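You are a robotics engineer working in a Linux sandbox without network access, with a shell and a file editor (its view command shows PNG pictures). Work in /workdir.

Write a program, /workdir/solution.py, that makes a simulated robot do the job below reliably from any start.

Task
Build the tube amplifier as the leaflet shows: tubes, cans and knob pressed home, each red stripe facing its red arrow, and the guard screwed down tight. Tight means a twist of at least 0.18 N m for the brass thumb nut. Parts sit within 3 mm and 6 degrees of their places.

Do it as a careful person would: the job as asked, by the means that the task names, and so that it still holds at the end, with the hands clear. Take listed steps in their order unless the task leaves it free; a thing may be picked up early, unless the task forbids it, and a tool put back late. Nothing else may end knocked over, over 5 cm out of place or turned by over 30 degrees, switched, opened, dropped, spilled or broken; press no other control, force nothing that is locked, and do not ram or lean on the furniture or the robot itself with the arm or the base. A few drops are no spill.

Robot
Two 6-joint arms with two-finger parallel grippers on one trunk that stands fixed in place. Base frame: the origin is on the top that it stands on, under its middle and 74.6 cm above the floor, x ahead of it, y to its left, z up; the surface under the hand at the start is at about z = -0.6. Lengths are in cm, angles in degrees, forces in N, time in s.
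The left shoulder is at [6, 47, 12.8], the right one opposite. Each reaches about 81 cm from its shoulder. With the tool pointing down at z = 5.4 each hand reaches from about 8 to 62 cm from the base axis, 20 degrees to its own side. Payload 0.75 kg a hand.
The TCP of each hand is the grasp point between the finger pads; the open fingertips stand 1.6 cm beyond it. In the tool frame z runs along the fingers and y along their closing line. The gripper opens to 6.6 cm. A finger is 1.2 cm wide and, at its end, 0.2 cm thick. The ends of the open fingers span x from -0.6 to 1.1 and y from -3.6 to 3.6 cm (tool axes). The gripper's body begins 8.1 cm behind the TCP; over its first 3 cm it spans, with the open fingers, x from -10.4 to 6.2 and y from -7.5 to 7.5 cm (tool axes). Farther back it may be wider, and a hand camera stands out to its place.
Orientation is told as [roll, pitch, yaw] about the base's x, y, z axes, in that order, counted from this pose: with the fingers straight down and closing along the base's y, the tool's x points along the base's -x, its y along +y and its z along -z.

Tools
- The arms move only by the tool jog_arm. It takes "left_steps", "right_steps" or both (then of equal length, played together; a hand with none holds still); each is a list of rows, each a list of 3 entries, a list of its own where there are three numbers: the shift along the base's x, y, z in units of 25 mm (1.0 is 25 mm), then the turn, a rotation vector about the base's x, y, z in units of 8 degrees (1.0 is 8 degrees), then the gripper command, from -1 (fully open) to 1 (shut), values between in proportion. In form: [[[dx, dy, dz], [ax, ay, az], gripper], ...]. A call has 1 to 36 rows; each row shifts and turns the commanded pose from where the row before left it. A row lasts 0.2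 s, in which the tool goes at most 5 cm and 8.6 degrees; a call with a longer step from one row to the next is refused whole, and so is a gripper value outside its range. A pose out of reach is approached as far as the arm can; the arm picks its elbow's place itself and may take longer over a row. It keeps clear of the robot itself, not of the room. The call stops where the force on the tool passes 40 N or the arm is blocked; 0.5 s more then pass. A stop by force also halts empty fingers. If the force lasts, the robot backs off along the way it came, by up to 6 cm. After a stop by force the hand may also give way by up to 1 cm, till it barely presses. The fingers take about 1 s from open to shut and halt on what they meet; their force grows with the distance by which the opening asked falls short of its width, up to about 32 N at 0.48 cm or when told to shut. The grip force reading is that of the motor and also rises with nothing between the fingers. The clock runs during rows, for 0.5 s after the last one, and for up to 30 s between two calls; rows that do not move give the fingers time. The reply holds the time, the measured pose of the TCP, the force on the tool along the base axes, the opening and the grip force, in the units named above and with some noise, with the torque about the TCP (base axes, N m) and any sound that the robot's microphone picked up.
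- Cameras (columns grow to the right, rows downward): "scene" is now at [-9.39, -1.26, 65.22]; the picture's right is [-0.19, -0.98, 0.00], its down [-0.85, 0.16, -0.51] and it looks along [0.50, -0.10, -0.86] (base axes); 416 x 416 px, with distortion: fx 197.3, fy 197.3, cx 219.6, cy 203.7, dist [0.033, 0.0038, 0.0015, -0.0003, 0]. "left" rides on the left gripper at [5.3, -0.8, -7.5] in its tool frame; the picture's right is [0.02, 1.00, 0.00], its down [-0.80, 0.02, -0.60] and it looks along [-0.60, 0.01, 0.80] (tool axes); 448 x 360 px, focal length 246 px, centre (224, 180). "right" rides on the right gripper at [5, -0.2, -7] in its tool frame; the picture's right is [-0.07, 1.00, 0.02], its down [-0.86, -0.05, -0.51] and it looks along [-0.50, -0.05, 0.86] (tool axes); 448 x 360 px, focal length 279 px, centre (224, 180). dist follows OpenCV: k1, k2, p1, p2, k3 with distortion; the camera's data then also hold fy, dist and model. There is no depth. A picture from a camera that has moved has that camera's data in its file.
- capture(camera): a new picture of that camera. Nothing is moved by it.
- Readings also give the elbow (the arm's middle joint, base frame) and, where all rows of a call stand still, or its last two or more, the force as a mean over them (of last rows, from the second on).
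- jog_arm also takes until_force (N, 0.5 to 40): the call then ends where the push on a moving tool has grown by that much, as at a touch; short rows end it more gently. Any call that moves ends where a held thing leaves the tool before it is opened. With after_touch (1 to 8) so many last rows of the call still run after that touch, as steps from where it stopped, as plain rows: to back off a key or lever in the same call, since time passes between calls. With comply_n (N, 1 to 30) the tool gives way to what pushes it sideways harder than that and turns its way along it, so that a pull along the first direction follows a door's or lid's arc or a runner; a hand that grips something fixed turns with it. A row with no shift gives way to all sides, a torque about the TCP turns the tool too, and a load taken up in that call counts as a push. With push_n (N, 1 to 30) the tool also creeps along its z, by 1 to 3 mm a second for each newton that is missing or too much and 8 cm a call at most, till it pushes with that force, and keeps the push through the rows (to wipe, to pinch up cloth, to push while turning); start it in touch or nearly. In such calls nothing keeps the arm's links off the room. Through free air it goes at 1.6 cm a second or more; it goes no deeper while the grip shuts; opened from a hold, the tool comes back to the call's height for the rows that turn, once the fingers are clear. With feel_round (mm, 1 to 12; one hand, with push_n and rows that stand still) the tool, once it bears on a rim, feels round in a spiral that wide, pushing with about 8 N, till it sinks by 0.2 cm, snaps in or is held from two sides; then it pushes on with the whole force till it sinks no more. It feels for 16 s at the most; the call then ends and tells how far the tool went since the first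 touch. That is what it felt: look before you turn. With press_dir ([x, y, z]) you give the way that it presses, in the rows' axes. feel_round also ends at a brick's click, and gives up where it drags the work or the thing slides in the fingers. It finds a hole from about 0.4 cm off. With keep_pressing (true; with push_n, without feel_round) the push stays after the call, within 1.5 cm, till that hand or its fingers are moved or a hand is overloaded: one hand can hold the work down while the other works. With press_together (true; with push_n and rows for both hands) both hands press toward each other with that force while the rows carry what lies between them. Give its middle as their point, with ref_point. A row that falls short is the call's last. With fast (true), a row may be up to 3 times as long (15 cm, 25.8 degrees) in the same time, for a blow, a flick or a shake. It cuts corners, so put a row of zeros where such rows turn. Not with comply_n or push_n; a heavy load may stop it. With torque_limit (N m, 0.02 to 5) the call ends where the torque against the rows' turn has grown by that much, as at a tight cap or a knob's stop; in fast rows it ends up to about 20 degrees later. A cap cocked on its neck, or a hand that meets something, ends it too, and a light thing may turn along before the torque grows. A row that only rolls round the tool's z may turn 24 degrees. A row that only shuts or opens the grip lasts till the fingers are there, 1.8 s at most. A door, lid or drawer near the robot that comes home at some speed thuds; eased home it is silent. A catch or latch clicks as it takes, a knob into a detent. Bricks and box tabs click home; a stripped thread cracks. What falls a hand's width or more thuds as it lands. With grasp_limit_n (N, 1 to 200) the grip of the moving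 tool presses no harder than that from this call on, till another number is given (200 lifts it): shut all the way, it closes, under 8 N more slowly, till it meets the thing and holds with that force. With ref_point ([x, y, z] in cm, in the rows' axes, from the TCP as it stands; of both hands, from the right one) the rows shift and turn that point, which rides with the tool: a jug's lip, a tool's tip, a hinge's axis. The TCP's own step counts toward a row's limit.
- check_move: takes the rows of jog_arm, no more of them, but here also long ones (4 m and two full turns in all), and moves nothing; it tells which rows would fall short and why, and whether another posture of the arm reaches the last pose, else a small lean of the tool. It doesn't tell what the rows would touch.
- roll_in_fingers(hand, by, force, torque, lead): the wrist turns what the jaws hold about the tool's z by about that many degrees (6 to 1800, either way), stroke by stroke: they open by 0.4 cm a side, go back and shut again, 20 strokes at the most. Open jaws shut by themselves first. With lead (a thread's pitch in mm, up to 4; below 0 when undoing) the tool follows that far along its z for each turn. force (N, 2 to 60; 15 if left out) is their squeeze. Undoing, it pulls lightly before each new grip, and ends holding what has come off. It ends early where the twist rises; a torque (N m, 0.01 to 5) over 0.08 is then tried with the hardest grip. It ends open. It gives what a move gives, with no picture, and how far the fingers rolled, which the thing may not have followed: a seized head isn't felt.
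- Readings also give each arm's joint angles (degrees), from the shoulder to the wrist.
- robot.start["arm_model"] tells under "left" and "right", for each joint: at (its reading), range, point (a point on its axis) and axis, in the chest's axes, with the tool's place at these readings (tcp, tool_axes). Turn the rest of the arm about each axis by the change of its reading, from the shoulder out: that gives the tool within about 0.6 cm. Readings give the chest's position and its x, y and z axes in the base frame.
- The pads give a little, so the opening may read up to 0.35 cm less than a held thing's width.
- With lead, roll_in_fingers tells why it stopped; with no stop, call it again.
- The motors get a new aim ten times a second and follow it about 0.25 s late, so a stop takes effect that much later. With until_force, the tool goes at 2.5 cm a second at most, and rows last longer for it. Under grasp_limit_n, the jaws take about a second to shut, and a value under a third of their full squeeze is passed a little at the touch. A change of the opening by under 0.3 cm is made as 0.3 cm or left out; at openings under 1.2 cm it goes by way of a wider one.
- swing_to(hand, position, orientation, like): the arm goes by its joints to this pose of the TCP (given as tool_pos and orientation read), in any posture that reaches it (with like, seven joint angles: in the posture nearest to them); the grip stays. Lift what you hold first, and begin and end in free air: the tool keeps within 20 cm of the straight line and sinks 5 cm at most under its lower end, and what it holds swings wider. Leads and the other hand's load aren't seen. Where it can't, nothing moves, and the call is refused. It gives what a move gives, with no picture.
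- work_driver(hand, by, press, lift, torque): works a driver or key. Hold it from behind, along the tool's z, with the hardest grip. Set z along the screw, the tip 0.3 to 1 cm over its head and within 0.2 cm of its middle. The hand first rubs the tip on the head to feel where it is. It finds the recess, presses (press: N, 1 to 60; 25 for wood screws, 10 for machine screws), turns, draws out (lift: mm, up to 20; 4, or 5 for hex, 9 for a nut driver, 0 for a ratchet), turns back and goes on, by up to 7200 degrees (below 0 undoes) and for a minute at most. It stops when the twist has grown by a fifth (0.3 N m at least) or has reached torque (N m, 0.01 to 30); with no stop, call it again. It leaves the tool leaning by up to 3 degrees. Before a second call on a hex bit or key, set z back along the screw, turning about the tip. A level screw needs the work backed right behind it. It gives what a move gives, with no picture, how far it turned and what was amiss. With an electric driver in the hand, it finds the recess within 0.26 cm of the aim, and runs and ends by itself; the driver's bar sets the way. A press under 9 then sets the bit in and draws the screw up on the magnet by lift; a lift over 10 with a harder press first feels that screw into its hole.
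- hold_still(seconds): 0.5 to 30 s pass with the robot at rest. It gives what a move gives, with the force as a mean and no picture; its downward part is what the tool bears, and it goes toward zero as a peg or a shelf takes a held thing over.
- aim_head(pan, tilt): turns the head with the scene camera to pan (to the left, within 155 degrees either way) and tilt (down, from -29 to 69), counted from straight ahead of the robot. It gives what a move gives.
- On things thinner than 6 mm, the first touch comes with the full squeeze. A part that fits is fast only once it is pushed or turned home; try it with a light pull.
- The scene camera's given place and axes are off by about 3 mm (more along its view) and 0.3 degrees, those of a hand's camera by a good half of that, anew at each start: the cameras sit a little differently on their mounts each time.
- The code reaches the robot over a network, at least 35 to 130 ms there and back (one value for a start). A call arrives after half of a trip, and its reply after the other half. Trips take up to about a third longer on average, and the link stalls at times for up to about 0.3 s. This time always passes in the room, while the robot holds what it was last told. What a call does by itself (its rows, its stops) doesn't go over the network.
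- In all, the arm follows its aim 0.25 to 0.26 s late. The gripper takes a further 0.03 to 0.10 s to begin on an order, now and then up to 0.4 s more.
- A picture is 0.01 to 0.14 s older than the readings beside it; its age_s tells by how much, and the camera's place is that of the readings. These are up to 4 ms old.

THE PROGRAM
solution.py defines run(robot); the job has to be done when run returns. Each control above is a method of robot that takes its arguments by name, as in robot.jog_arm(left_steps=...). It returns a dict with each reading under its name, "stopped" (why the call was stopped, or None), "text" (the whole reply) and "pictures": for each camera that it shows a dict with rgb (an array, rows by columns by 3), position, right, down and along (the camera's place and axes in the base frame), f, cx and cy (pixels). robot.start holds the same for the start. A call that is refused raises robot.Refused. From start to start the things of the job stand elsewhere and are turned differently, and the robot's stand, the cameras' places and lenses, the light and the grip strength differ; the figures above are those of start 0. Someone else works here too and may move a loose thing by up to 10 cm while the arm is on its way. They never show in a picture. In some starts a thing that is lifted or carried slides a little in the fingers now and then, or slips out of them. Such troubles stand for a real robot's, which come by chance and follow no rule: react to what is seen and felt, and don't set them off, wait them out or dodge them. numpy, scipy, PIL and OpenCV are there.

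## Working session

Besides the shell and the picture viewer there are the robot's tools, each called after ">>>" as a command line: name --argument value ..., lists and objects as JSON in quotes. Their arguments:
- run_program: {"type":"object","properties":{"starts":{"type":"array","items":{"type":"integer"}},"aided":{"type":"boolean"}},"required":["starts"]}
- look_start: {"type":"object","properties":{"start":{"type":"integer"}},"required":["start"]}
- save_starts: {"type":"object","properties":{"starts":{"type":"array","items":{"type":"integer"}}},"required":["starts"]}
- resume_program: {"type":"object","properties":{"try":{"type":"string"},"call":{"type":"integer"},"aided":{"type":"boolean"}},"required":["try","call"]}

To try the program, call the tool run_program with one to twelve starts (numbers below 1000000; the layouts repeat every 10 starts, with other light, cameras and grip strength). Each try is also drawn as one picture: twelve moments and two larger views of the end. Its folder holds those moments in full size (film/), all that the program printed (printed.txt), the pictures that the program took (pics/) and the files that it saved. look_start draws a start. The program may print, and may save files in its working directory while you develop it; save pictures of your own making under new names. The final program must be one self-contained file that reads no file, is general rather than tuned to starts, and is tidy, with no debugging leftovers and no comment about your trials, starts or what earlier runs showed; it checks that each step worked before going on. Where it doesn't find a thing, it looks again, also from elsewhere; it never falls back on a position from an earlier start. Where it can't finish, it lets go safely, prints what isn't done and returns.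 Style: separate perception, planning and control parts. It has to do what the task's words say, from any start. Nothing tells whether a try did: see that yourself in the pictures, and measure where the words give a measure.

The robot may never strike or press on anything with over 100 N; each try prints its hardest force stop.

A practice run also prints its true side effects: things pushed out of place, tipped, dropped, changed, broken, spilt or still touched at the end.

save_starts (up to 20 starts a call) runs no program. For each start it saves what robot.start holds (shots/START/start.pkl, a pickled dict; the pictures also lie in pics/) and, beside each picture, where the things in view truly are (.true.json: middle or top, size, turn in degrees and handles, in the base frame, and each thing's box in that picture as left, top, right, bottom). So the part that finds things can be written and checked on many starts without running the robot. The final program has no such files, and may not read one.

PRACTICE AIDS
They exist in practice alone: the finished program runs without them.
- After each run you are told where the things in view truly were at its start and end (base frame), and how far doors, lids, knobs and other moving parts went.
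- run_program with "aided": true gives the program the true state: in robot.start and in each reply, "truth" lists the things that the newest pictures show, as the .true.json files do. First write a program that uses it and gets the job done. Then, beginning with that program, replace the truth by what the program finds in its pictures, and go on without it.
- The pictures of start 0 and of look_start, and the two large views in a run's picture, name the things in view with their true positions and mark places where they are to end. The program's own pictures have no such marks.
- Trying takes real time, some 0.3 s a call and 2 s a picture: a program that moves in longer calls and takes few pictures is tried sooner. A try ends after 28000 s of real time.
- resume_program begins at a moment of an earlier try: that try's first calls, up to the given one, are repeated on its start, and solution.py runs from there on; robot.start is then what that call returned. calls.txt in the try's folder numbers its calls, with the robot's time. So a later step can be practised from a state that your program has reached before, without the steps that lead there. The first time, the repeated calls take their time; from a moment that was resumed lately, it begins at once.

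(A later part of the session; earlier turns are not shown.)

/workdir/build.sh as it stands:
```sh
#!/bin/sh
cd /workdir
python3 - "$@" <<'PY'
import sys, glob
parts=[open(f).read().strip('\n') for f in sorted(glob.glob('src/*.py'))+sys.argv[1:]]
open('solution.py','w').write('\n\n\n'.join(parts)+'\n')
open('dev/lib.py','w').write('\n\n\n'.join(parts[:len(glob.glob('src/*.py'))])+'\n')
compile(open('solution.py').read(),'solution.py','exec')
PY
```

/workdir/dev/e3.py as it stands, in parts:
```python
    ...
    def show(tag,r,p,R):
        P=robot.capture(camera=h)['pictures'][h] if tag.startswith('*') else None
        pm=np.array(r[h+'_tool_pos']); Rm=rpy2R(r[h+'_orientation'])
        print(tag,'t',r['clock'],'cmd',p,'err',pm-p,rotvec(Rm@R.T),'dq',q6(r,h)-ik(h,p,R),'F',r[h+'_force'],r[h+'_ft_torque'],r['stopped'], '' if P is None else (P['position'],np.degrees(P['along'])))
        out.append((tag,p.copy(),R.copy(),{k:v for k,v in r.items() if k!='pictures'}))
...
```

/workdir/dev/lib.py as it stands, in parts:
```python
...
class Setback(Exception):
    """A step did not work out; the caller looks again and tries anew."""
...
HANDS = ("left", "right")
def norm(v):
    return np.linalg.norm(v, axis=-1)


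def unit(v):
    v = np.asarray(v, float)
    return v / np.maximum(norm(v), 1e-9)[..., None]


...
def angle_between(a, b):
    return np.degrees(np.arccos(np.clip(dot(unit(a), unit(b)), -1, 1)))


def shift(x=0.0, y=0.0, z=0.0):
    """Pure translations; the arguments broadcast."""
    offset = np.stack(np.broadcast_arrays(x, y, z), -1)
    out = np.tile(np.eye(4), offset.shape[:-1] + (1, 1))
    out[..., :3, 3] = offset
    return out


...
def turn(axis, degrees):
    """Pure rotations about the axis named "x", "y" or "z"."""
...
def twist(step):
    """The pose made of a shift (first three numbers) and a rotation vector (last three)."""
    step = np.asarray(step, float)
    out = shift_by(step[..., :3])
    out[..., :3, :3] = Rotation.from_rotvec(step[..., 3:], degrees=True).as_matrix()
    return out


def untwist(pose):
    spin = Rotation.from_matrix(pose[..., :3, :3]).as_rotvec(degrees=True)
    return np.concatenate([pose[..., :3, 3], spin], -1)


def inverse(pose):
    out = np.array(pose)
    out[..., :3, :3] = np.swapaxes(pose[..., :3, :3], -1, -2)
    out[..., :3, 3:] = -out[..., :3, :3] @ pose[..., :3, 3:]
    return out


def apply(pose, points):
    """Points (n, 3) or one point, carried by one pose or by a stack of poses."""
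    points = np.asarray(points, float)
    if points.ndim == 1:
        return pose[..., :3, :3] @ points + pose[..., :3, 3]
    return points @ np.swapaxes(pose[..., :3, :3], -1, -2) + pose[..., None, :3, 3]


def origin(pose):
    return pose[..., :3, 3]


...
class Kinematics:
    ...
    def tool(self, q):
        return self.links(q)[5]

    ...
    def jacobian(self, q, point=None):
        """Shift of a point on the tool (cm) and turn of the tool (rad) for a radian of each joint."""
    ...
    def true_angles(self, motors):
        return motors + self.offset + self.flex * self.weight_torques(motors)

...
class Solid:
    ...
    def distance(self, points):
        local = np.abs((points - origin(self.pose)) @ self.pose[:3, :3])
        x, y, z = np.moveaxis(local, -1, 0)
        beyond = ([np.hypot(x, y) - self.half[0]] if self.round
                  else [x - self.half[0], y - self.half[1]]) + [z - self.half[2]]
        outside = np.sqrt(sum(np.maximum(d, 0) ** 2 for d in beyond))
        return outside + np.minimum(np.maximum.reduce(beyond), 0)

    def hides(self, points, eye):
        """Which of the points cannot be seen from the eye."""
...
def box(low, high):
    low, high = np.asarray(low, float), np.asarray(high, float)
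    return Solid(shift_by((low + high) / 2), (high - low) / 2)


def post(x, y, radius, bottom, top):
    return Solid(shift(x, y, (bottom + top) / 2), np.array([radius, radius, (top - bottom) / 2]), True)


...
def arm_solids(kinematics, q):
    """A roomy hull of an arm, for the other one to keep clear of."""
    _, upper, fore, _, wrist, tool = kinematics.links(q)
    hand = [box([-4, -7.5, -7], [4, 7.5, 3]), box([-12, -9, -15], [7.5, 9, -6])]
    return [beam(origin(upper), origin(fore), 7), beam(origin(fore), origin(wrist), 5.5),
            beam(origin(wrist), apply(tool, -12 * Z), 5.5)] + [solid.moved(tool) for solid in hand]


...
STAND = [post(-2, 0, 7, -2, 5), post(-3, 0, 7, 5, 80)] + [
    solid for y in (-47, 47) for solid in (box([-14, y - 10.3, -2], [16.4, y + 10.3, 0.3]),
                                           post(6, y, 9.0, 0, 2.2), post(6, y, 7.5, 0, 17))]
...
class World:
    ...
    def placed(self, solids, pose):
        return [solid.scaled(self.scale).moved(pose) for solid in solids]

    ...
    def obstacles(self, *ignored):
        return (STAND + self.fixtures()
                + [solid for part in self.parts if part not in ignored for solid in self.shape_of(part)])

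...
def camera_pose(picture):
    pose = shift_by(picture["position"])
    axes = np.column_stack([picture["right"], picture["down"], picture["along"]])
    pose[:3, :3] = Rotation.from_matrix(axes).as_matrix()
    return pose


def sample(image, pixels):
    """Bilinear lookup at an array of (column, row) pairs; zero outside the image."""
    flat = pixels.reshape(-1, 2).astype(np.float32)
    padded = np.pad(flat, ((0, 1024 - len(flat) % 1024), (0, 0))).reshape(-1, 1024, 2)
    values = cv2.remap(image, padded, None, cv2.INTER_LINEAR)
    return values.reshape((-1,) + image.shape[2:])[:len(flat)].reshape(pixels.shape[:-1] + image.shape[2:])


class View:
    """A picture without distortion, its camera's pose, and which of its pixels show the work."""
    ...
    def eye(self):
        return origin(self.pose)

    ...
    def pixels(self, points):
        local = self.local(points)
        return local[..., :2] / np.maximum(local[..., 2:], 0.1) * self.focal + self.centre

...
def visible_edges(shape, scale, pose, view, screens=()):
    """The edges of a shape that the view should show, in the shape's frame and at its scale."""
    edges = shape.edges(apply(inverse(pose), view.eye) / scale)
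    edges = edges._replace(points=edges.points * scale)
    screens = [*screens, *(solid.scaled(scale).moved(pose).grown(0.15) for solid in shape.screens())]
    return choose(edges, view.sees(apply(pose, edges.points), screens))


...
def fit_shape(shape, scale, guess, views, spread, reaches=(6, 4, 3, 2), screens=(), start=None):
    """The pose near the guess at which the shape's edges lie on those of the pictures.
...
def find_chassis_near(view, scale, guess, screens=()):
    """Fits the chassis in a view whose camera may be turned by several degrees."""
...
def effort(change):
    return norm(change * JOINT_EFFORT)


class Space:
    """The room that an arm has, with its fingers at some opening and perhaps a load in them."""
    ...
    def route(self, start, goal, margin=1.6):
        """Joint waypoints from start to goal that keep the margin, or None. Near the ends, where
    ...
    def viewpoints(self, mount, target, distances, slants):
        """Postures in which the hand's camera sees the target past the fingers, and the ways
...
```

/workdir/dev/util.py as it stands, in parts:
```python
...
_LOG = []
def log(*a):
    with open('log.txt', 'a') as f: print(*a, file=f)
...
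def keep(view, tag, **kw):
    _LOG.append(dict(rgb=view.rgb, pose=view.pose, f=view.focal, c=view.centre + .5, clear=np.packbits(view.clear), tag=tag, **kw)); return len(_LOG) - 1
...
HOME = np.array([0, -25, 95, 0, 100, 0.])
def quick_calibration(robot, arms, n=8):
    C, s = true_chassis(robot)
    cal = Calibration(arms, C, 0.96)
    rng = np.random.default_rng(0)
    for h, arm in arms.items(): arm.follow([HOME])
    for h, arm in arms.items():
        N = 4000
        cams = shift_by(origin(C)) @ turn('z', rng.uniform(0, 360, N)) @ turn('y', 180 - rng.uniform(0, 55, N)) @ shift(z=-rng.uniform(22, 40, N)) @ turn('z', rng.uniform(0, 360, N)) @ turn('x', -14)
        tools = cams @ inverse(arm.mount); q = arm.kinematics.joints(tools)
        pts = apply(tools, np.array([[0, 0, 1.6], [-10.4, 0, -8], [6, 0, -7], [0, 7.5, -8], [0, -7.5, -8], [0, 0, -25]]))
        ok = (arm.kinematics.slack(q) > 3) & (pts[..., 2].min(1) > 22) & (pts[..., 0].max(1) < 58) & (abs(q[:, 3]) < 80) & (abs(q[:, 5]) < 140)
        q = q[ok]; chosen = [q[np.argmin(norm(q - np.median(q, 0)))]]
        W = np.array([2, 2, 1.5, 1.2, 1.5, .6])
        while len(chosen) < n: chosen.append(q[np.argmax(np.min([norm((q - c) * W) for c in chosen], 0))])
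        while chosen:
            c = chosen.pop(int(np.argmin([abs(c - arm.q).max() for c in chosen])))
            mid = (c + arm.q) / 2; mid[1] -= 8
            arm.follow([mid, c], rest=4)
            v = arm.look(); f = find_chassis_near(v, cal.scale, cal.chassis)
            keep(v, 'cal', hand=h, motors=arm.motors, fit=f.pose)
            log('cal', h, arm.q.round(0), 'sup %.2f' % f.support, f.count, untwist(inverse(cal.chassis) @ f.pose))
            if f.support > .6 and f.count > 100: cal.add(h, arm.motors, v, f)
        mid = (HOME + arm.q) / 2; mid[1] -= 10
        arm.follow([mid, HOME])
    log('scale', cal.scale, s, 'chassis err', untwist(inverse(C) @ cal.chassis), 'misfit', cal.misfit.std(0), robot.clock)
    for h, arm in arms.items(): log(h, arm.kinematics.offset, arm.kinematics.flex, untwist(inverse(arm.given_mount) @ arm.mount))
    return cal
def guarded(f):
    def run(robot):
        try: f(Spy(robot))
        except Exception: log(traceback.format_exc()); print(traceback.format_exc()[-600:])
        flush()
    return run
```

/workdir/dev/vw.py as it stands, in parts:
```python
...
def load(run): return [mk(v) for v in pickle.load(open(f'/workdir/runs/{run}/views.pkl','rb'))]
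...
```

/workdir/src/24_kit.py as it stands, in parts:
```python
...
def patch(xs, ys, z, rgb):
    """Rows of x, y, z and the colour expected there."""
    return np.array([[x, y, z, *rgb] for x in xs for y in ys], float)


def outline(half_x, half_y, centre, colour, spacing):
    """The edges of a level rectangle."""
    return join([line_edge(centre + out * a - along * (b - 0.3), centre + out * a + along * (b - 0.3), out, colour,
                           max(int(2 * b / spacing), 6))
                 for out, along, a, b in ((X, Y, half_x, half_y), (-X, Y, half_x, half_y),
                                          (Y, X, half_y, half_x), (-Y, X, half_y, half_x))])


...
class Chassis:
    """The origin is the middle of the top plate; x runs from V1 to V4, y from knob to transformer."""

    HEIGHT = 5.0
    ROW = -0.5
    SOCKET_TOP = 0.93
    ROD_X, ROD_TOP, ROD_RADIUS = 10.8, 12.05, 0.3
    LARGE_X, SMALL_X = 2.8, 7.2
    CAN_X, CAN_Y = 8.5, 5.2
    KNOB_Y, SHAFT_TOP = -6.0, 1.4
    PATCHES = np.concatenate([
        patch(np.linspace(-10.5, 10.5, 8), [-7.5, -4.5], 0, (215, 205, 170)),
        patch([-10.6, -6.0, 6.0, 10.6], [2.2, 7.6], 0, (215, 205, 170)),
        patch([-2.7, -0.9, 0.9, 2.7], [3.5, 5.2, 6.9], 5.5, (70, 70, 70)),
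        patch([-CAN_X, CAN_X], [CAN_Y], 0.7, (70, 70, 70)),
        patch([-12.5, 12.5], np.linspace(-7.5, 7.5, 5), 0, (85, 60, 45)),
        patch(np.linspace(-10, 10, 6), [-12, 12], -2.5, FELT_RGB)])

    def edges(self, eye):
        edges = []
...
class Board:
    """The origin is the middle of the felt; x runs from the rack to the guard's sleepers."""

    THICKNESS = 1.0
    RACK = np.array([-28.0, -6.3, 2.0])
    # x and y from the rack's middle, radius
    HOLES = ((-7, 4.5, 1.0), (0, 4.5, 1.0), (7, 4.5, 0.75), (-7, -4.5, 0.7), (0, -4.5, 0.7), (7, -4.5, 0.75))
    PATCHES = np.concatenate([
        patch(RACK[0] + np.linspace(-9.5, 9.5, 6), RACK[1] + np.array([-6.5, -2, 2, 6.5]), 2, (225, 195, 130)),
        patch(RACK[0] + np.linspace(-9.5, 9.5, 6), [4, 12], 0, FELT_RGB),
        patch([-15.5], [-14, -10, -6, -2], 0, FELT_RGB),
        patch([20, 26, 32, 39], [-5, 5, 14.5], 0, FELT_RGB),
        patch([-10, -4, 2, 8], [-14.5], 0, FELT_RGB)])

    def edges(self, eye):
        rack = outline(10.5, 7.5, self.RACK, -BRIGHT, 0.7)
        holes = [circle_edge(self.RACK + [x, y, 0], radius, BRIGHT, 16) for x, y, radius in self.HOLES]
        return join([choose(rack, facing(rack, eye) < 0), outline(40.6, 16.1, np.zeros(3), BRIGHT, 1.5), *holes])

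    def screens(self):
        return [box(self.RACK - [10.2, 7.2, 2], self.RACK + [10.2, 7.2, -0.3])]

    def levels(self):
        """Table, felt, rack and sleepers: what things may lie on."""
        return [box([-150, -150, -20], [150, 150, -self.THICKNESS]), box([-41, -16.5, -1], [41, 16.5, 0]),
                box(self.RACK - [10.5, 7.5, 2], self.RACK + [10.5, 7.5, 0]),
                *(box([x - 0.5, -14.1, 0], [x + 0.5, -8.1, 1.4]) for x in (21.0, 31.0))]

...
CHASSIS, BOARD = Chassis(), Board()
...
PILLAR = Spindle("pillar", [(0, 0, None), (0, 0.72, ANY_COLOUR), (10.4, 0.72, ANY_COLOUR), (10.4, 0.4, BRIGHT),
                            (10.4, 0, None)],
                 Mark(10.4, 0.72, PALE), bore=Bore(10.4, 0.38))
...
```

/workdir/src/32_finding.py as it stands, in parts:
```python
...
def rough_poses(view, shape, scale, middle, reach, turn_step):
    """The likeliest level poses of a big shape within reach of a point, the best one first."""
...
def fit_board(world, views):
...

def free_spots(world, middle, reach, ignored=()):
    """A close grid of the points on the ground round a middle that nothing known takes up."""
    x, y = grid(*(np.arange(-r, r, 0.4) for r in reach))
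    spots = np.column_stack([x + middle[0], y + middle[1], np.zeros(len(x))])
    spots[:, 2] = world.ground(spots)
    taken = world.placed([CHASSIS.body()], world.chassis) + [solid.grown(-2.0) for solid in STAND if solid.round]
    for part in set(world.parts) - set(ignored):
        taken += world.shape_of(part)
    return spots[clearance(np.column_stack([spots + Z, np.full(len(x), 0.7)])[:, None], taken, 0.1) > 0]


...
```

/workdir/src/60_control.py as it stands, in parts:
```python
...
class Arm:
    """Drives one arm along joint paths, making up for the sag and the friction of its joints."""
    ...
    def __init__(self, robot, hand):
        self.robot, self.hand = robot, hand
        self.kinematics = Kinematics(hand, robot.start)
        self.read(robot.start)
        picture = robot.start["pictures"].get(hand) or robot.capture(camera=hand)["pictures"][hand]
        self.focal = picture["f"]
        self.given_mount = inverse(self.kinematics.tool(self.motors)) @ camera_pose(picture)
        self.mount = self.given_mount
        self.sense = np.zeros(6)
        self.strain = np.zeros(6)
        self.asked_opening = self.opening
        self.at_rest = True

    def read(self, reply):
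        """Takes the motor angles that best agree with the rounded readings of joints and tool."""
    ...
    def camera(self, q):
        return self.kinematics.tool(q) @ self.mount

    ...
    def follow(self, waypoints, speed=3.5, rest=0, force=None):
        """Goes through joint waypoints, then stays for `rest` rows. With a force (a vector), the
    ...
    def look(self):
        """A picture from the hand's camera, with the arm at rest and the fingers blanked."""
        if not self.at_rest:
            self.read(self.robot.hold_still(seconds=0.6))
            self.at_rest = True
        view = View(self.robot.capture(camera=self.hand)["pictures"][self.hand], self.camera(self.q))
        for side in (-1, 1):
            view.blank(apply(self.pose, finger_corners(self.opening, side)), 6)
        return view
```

```bash
cd /workdir; python3 - <<'E'
p='src/24_kit.py'; s=open(p).read()
s=s.replace("HEIGHT = 5.0","HEIGHT = 5.2").replace("RACK = np.array([-28.0, -6.3, 2.0])","RACK = np.array([-28.0, -6.5, 1.6])").replace("np.array([-6.5, -2, 2, 6.5]), 2, (225","np.array([-6.5, -2, 2, 6.5]), 1.6, (225")
s=s.replace("outline(10.5, 7.5,","outline(10.52, 7.52,").replace("self.RACK - [10.2, 7.2, 2]","self.RACK - [10.2, 7.2, 1.6]").replace("self.RACK - [10.5, 7.5, 2]","self.RACK - [10.5, 7.5, 1.6]")
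open(p,'w').write(s)
p='src/60_control.py'; s=open(p).read()
s=s.replace('''        view = View(self.robot.capture(camera=self.hand)["pictures"][self.hand], self.camera(self.q))
''','''        picture = self.robot.capture(camera=self.hand)["pictures"][self.hand]
        view = View(picture, self.camera(self.q), self.colour_gains)
''').replace('''        self.focal = picture["f"]
''','''        self.colour_gains = np.ones(3)
''')
open(p,'w').write(s)
E
cat > src/35_calibration.py <<'E'
# ======================================================================================
# Perception: calibration of arms and hand cameras on the board and the chassis
# ======================================================================================

# seen: a shape at nominal size in the camera's frame;
# target: 0 for the board, then one number for each place at which the chassis has stood
Sighting = namedtuple("Sighting", "hand motors seen information target")


class Calibration:
    """Finds joint offsets, flex, camera mounts, the kit's scale and its poses together."""

    # how far an arm may be off: joint offsets, flex in degrees for a N m, camera mount
    ARM_SPREAD = np.r_[[0.7, 0.7, 0.7, 3, 3, 3], [0.001, 0.02, 0.05, 0.15, 0.15, 0.01], [0.2] * 3, [0.2] * 3]
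    ENCODER_NOISE = 0.035

    def __init__(self, arms, world):
        self.arms, self.world = arms, world
        self.first_scale = world.scale
        self.guesses = [world.board, world.chassis]
        self.sightings = []
        self.state = np.zeros(2 * len(self.ARM_SPREAD) + 2 + 3 * len(self.guesses))

    def adopt(self, state):
        """Sets the arms and the world to this state; returns the targets' poses in it."""
        for arm, values in zip(self.arms.values(), state[:36].reshape(2, -1)):
            arm.kinematics.offset, arm.kinematics.flex, mount = np.split(self.ARM_SPREAD * values, 3)
            arm.mount = arm.given_mount @ twist(mount)
        self.world.scale = self.first_scale * (1 + 0.04 * state[36])
        x, y, yaw = state[38:].reshape(-1, 3).T
        poses = np.array(self.guesses) @ shift(2 * x, 2 * y) @ turn("z", 4 * yaw)
        poses[:, 2, 3] = self.guesses[0][2, 3] + state[37]
        poses[1:, 2, 3] += CHASSIS.HEIGHT * self.world.scale
        self.world.board, self.world.chassis = poses[0], poses[-1]
        return poses

    def add(self, arm, motors, view, shape, fit):
        seen = inverse(view.pose) @ fit.pose
        seen[:3, 3] /= self.world.scale
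        wobble = arm.kinematics.jacobian(motors, origin(fit.pose)) * self.ENCODER_NOISE
        back = fit.pose[:3, :3].T
        wobble = np.vstack([back @ np.radians(wobble[:3]), back @ wobble[3:]])
        covariance = (np.linalg.inv(fit.information + 1e-3 * np.eye(6)) + wobble @ wobble.T
                      + np.diag(np.square([0.01, 0.01, 0.02, 0.05, 0.05, 0.02])))
        target = 0 if shape is BOARD else len(self.guesses) - 1
        self.sightings.append(Sighting(arm.hand, motors, seen, np.linalg.inv(covariance), target))

    def solve(self):
        roots = np.array([np.linalg.cholesky(s.information).T for s in self.sightings])
        motors = np.array([s.motors for s in self.sightings])
        hands = np.array([s.hand for s in self.sightings])

        def residuals(state):
            poses = self.adopt(state)
            seen = np.array([s.seen for s in self.sightings])
            seen[:, :3, 3] *= self.world.scale
            for hand, arm in self.arms.items():
                own = hands == hand
                seen[own] = arm.camera(arm.kinematics.true_angles(motors[own])) @ seen[own]
            errors = untwist(inverse(poses[[s.target for s in self.sightings]]) @ seen)
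            return np.concatenate([(roots @ errors[..., None]).ravel(), state])

        self.state = least_squares(residuals, self.state, loss="soft_l1", f_scale=2.5, max_nfev=10).x
        self.misfit = residuals(self.state)[:-len(self.state)].reshape(-1, 6)
E
cat > src/62_rig.py <<'E'
class Rig:
    """Both arms, moved clear of the work and of each other."""

    PARKED = np.array([0.0, -25.0, 95.0, 0.0, 100.0, 0.0])

    def __init__(self, robot):
        self.robot = robot
        self.arms = {hand: Arm(robot, hand) for hand in HANDS}
        self.world = None
        self.unexplored = []

    def other(self, arm):
        return next(other for other in self.arms.values() if other is not arm)

    def space(self, arm):
        other = self.other(arm)
        solids = self.world.obstacles() + self.unexplored + arm_solids(other.kinematics, other.q)
        return Space(arm.kinematics, solids, arm.opening)

    def travel(self, arm, goal):
        """Takes an arm to joint angles on a free way."""
        for _ in range(3):
            way = self.space(arm).route(arm.q, goal)
            if way is None:
                break
            if arm.follow(way, rest=3) and np.abs(arm.q - goal).max() < 3:
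                return
        raise Setback(f"the {arm.hand} arm found no free way")

    def park(self, arm):
        if np.abs(arm.q - self.PARKED).max() > 3:
            self.travel(arm, self.PARKED)
E
cat > src/70_lookout.py <<'E'
# ======================================================================================
# Perception in motion: taking the cameras to where they see
# ======================================================================================

class Lookout:
    """Keeps the world up to date."""

    WORK_MIDDLE, WORK_REACH = (33.0, 0.0), (26.0, 68.0)

    def __init__(self, rig):
        self.rig = rig
        self.world = self.calibration = None
        self.views = []

    def overview(self, pan=0.0, tilt=56.0):
        self.rig.robot.aim_head(pan=pan, tilt=tilt)
        picture = self.rig.robot.capture(camera="scene")["pictures"]["scene"]
        return View(picture, camera_pose(picture))

    def find_work(self):
        """Finds the chassis with the head's camera and calibrates both arms on it."""
        rig = self.rig
        rig.unexplored = [box([-100, -150, -10], [150, 150, 13]), box([58, -150, 0], [150, 150, 31])]
        for pan, tilt in ((0, 56), (15, 50), (-15, 62)):
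            scene = self.overview(pan, tilt)
            for chassis in rough_poses(scene, CHASSIS, 0.96, [40, 0, 5.5], (20, 45), 10)[:3]:
                board = rough_poses(scene, BOARD, 0.96, origin(chassis) - 5 * Z, (18, 18), 4)[0]
                self.world = rig.world = World(0.96, chassis, board)
                self.calibration = Calibration(rig.arms, self.world)
                arms = sorted(rig.arms.values(), key=lambda arm: norm(arm.kinematics.shoulder - origin(chassis)))
                if all(self.calibrate(arm) for arm in arms):
                    return
        raise Setback("the chassis was not found")

    def calibrate(self, arm, wanted=6):
        """Looks at the chassis from postures that differ widely. False if it does not show."""
        world = self.world
        q, _ = self.rig.space(arm).viewpoints(arm.mount, origin(world.chassis) + Z, [22, 29, 36], [5, 25, 40, 52])
        q = q[(np.abs(q[:, 3]) < 85) & (np.abs(q[:, 5]) < 140)]
        postures = [q[np.argmin(effort(q - np.median(q, 0)))]]
        while len(postures) < wanted + 3:
            postures.append(q[np.argmax(np.min([effort(q - other) for other in postures], 0))])
        greys, misses = [], 0
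        while len(greys) < wanted and misses < (4 if greys else 2):
            choice = np.argmin(effort(np.array(postures[:wanted - len(greys) if greys else 1]) - arm.q))
            self.rig.travel(arm, postures.pop(choice))
            view = arm.look()
            fit = find_chassis_near(view, world.scale, world.chassis)
            if fit.support < 0.65 or fit.count < 100:
                misses += 1
                continue
            self.calibration.add(arm, arm.motors, view, CHASSIS, fit)
            self.calibration.solve()
            greys.append(np.median(sample(view.rgb, view.pixels(apply(fit.pose, world.scale * CHASSIS.GREY_SPOTS))), 0))
        if greys:
            arm.colour_gains = np.median(np.mean(greys, 1, keepdims=True) / np.maximum(greys, 1), 0).clip(0.85, 1.15)
        self.rig.park(arm)
        return len(greys) >= wanted - 1

    def sweep(self, arm, points, needs, rng):
        """Takes pictures till each point has been seen as often as it needs, or no posture helps."""
        space, lens = self.rig.space(arm), arm.look()
        own = points[norm(points - arm.kinematics.shoulder) < 62]
        q = np.concatenate([rng.permutation(space.viewpoints(arm.mount, target * [1, 1, 0] + 3 * Z, [27, 31],
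                                                             [rng.uniform(8, 30)])[0])[:40]
                            for target in rng.permutation(own)[:40]])
        cameras = arm.camera(q)
        rays = points - origin(cameras)[:, None]
        worth = (sample(lens.clear, lens.pixels(apply(lens.pose @ inverse(cameras), points)))
                 * np.clip((48 - norm(rays)) / 10, 0, 1) * np.clip(-5 * unit(rays)[..., 2] - 3, 0, 1))
        for solid in self.world.screens()[:2] + STAND:
            worth *= [~solid.hides(points, eye) for eye in origin(cameras)]
        shots = []
        while (gains := np.minimum(worth, needs) @ needs).max() > 18:
            best = np.argmax(gains / (1.0 + effort(q - arm.q)))
            self.rig.travel(arm, q[best])
            shots.append((arm, arm.motors, arm.look()))
            needs -= np.minimum(worth[best], needs)
            worth[norm(origin(cameras) - origin(cameras[best])) < 8] *= 0.3
        return shots

    def survey(self):
        """Takes pictures of the whole work top, and refines the calibration on the board."""
        world = self.world
        points = free_spots(world, self.WORK_MIDDLE, self.WORK_REACH, spacing=4.0)
        points = np.concatenate([points + 1.5 * Z, points[::2] + PILLAR.length * Z])
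        needs = np.where(world.placed(BOARD.levels(), world.board)[1].distance(points * [1, 1, 0]) < 12, 2.0, 0.7)
        rng = np.random.default_rng(len(self.calibration.sightings))
        shots = []
        for arm in self.rig.arms.values():
            own = (points[:, 1] * arm.kinematics.side < 4)
            shots += self.sweep(arm, points[own], needs[own], rng)
            self.rig.park(arm)
        self.views = [view for _, _, view in shots]
        board, screens = fit_board(world, self.views).pose, world.screens()
        for arm, motors, view in shots:
            for shape, pose, hiding in ((BOARD, board, screens), (CHASSIS, world.chassis, screens[6:])):
                if len(visible_edges(shape, world.scale, pose, view, hiding).points) > 40:
                    fit = fit_shape(shape, world.scale, pose, [view], [0.5] * 6, (8, 6, 4, 3, 2), hiding)
                    if fit.support > 0.7:
                        self.calibration.add(arm, motors, view, shape, fit)
        self.calibration.solve()
        for arm, motors, view in shots:
            view.pose = arm.camera(arm.kinematics.true_angles(motors))
E
python3 - <<'E'
p='/workdir/src/24_kit.py'; s=open(p).read()
s=s.replace('''    KNOB_Y, SHAFT_TOP = -6.0, 1.4
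''','''    KNOB_Y, SHAFT_TOP = -6.0, 1.4
    GREY_SPOTS = patch(np.linspace(-3, 3, 7), [4.5, 5.2, 6.0], 6.3, ())
''')
open(p,'w').write(s)
p='/workdir/src/32_finding.py'; s=open(p).read()
s=s.replace("def free_spots(world, middle, reach, ignored=()):","def free_spots(world, middle, reach, ignored=(), spacing=0.4):").replace("np.arange(-r, r, 0.4) for r in reach","np.arange(-r, r, spacing) for r in reach").replace("A close grid of","A grid of")
open(p,'w').write(s)
p='/workdir/dev/util.py'; s=open(p).read()
i=s.index('def quick_calibration'); j=s.index('def guarded')
s=s[:i]+'''TAG = ['']
_look = Arm.look
def _spy_look(self):
    v = _look(self); v.index = keep(v, TAG[0], hand=self.hand, motors=self.motors, tool=self.pose, gains=self.colour_gains, opening=self.opening, clock=self.robot.clock, call=self.robot.n, truth=self.robot.truth); return v
Arm.look = _spy_look
def repose(rig):
    for v in _LOG:
        if 'hand' in v:
            arm = rig.arms[v['hand']]; q = arm.kinematics.true_angles(v['motors']); v['pose'] = arm.camera(q); v['tool'] = arm.kinematics.tool(q); v['gains'] = arm.colour_gains
'''+s[j:]
s=s.replace("print(traceback.format_exc()[-600:])","print(traceback.format_exc()[-200:])")
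open(p,'w').write(s)
E
cat > dev/e7.py <<'E'
@guarded
def run(robot):
    rig = Rig(robot); eyes = Lookout(rig)
    for arm in rig.arms.values(): arm.follow([rig.PARKED])
    keep(eyes.overview(), 'scene')
    TAG[0] = 'cal'; eyes.find_work(); W = eyes.world
    log('cal', robot.clock, time.process_time(), W.scale, origin(W.chassis), eyes.calibration.misfit.std(0))
    TAG[0] = 'survey'; eyes.survey(); repose(rig)
    log('survey', len(eyes.views), robot.clock, time.process_time(), W.scale, origin(W.chassis), origin(W.board), eyes.calibration.misfit.std(0), len(eyes.calibration.misfit))
    n = int(os.getcwd().split('start')[1]) % 10
    import json
    truth = json.load(open(f'/workdir/dev/truth{n}.json'))
    rig.unexplored = [box([-100, -100, -20], [100, 100, 4])] + [post(t['centre'][0], t['centre'][1], 2, 0, t['foot_top_z'][1]) for t in truth if t.get('size') and max(t['size']) < 12]
    TAG[0] = 'close'
    for h, sg in (('left', 1), ('right', -1)):
        arm = rig.arms[h]
        for t in truth:
            if t.get('size') and t['size'][1] < 6 and (t['centre'][1] > 0) == (sg > 0):
                seen = []
                for k in range(2):
                    q, d = rig.space(arm).viewpoints(arm.mount, np.array(t['centre']), [18, 21, 25], [20, 35, 45])
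                    if not len(q): log('noview', t); break
                    cost = effort(q - arm.q) + 0.05 * norm(origin(arm.camera(q)) - t['centre']) + (1 - d[:, 2])
                    for e in seen: cost += np.maximum(45 - angle_between(d, e), 0) / 10
                    i = np.argmin(cost); seen.append(d[i]); rig.travel(arm, q[i]); arm.look(); _LOG[-1].update(name=t['name'], centre=t['centre'])
        if h == 'left':
            TAG[0] = 'leaflet'
            q, d = rig.space(arm).viewpoints(arm.mount, apply(W.board, [-17, 27, 22]), [32], [50, 60, 70])
            if len(q): rig.travel(arm, q[np.argmin(effort(q - arm.q) + 5 * d[:, 0] + 3 * abs(arm.camera(q)[:, 2, 0]))]); arm.look()
            TAG[0] = 'close'
        rig.park(arm)
    _LOG[-1].update(chassis=W.chassis, scale=W.scale, board=W.board); _LOG[0]['truth'] = truth
E
python3 - <<'E'
import json,glob
for n in range(10):
    T={}
    for s in (n,n+10):
        for f in glob.glob(f'/workdir/shots/{s}/pics/*.true.json'):
            t=json.load(open(f))
            for x in (t if isinstance(t,list) else t['things']):
                if 'centre' in x: T.setdefault((x['name'],round(x['centre'][0]/2),round(x['centre'][1]/2)),x)
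    json.dump(list(T.values()),open(f'/workdir/dev/truth{n}.json','w')); print(n,len(T),end='; ')
E
./build.sh dev/util.py dev/e7.py
```

```text
0 16; 1 17; 2 15; 3 16; 4 17; 5 15; 6 16; 7 17; 8 17; 9 16; 
```

>>> run_program --starts '[7]' --aided true

```text
start 7: the program ran to its end; ended at 280 s after 118 calls; force stops 0; side effects: none; picture: runs/009_start7/film.png
truly, at the start (base frame, cm): amplifier chassis middle [39.6, 7.5, 8.4], turned -88.0 degrees; guard pillar middle [46.5, -17.7, 5.3], turned -43.0 degrees; guard pillar middle [44.4, -21.4, 5.3], turned 165.0 degrees; tube guard middle [27.7, -18.6, 2.0], turned 91.0 degrees; large vacuum tube middle [44.7, 42.8, 1.8], turned -6.0 degrees; large vacuum tube middle [36.8, 31.6, 5.0], turned 45.0 degrees; small vacuum tube middle [12.0, 24.5, 0.5], turned 2.0 degrees; small vacuum tube middle [21.3, 5.5, 1.0], turned -142.0 degrees; capacitor can middle [44.2, 32.2, 1.6], turned -136.0 degrees; capacitor can middle [18.9, 9.8, 0.7], turned -129.0 degrees; brass thumb nut middle [18.4, -23.3, 0.3], turned 5.0 degrees; brass thumb nut middle [20.6, -5.0, 0.3], turned -40.0 degrees; volume knob middle [22.5, 41.9, 0.9], turned -41.0 degrees; duster middle [31.5, -50.3, 1.0], its own corners [[25.8, -48.2, 0.7], [26.3, -56.4, -0.4], [39.7, -43.8, -0.4], [34.5, -36.6, -0.2]], 32% lying open; amplifier project board middle [38.3, 5.6, 0.9], turned -91.0 degrees
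truly, at the end (base frame, cm): amplifier chassis middle [39.6, 7.5, 8.4], turned -88.0 degrees; guard pillar middle [46.5, -17.7, 5.3], turned -43.0 degrees; guard pillar middle [44.4, -21.4, 5.3], turned 165.0 degrees; tube guard middle [27.7, -18.6, 2.0], turned 91.0 degrees; large vacuum tube middle [44.7, 42.8, 1.8], turned -6.0 degrees; large vacuum tube middle [36.8, 31.6, 5.0], turned 45.0 degrees; small vacuum tube middle [12.0, 24.5, 0.5], turned 2.0 degrees; small vacuum tube middle [21.3, 5.5, 1.0], turned -142.0 degrees; capacitor can middle [44.2, 32.2, 1.6], turned -136.0 degrees; capacitor can middle [18.9, 9.8, 0.7], turned -129.0 degrees; brass thumb nut middle [18.4, -23.3, 0.3], turned 5.0 degrees; brass thumb nut middle [20.6, -5.0, 0.3], turned -40.0 degrees; volume knob middle [22.5, 41.9, 0.9], turned -41.0 degrees; duster middle [31.5, -50.3, 1.0], its own corners [[25.8, -48.2, 0.7], [26.3, -56.4, -0.4], [39.7, -43.8, -0.4], [34.5, -36.6, -0.2]], 32% lying open; purple band t-shirt middle [33.9, 65.1, 3.9], its own corners (two of the hem, then the upper outer ends) [[20.8, 65.3, 0.0], [34.7, 67.6, -0.3], [23.4, 53.0, -0.4], [26.0, 71.7, -0.4]], the middle of its top edge [46.7, 62.1, 0.0], 13% lying open
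```

```bash
cd /workdir; tail -20 runs/009_start7/log.txt | cut -c1-250
```

```text
cal 103.1 4.364998944 0.9339187137904198 [39.25  7.73  5.14] [0.54 0.49 0.55 0.52 0.58 0.37]
survey 13 172.8 9.903694654 0.9300696324073258 [39.28  7.78  5.15] [38.06  5.79  0.32] [0.52 0.46 0.97 0.44 0.49 0.26] 26
```

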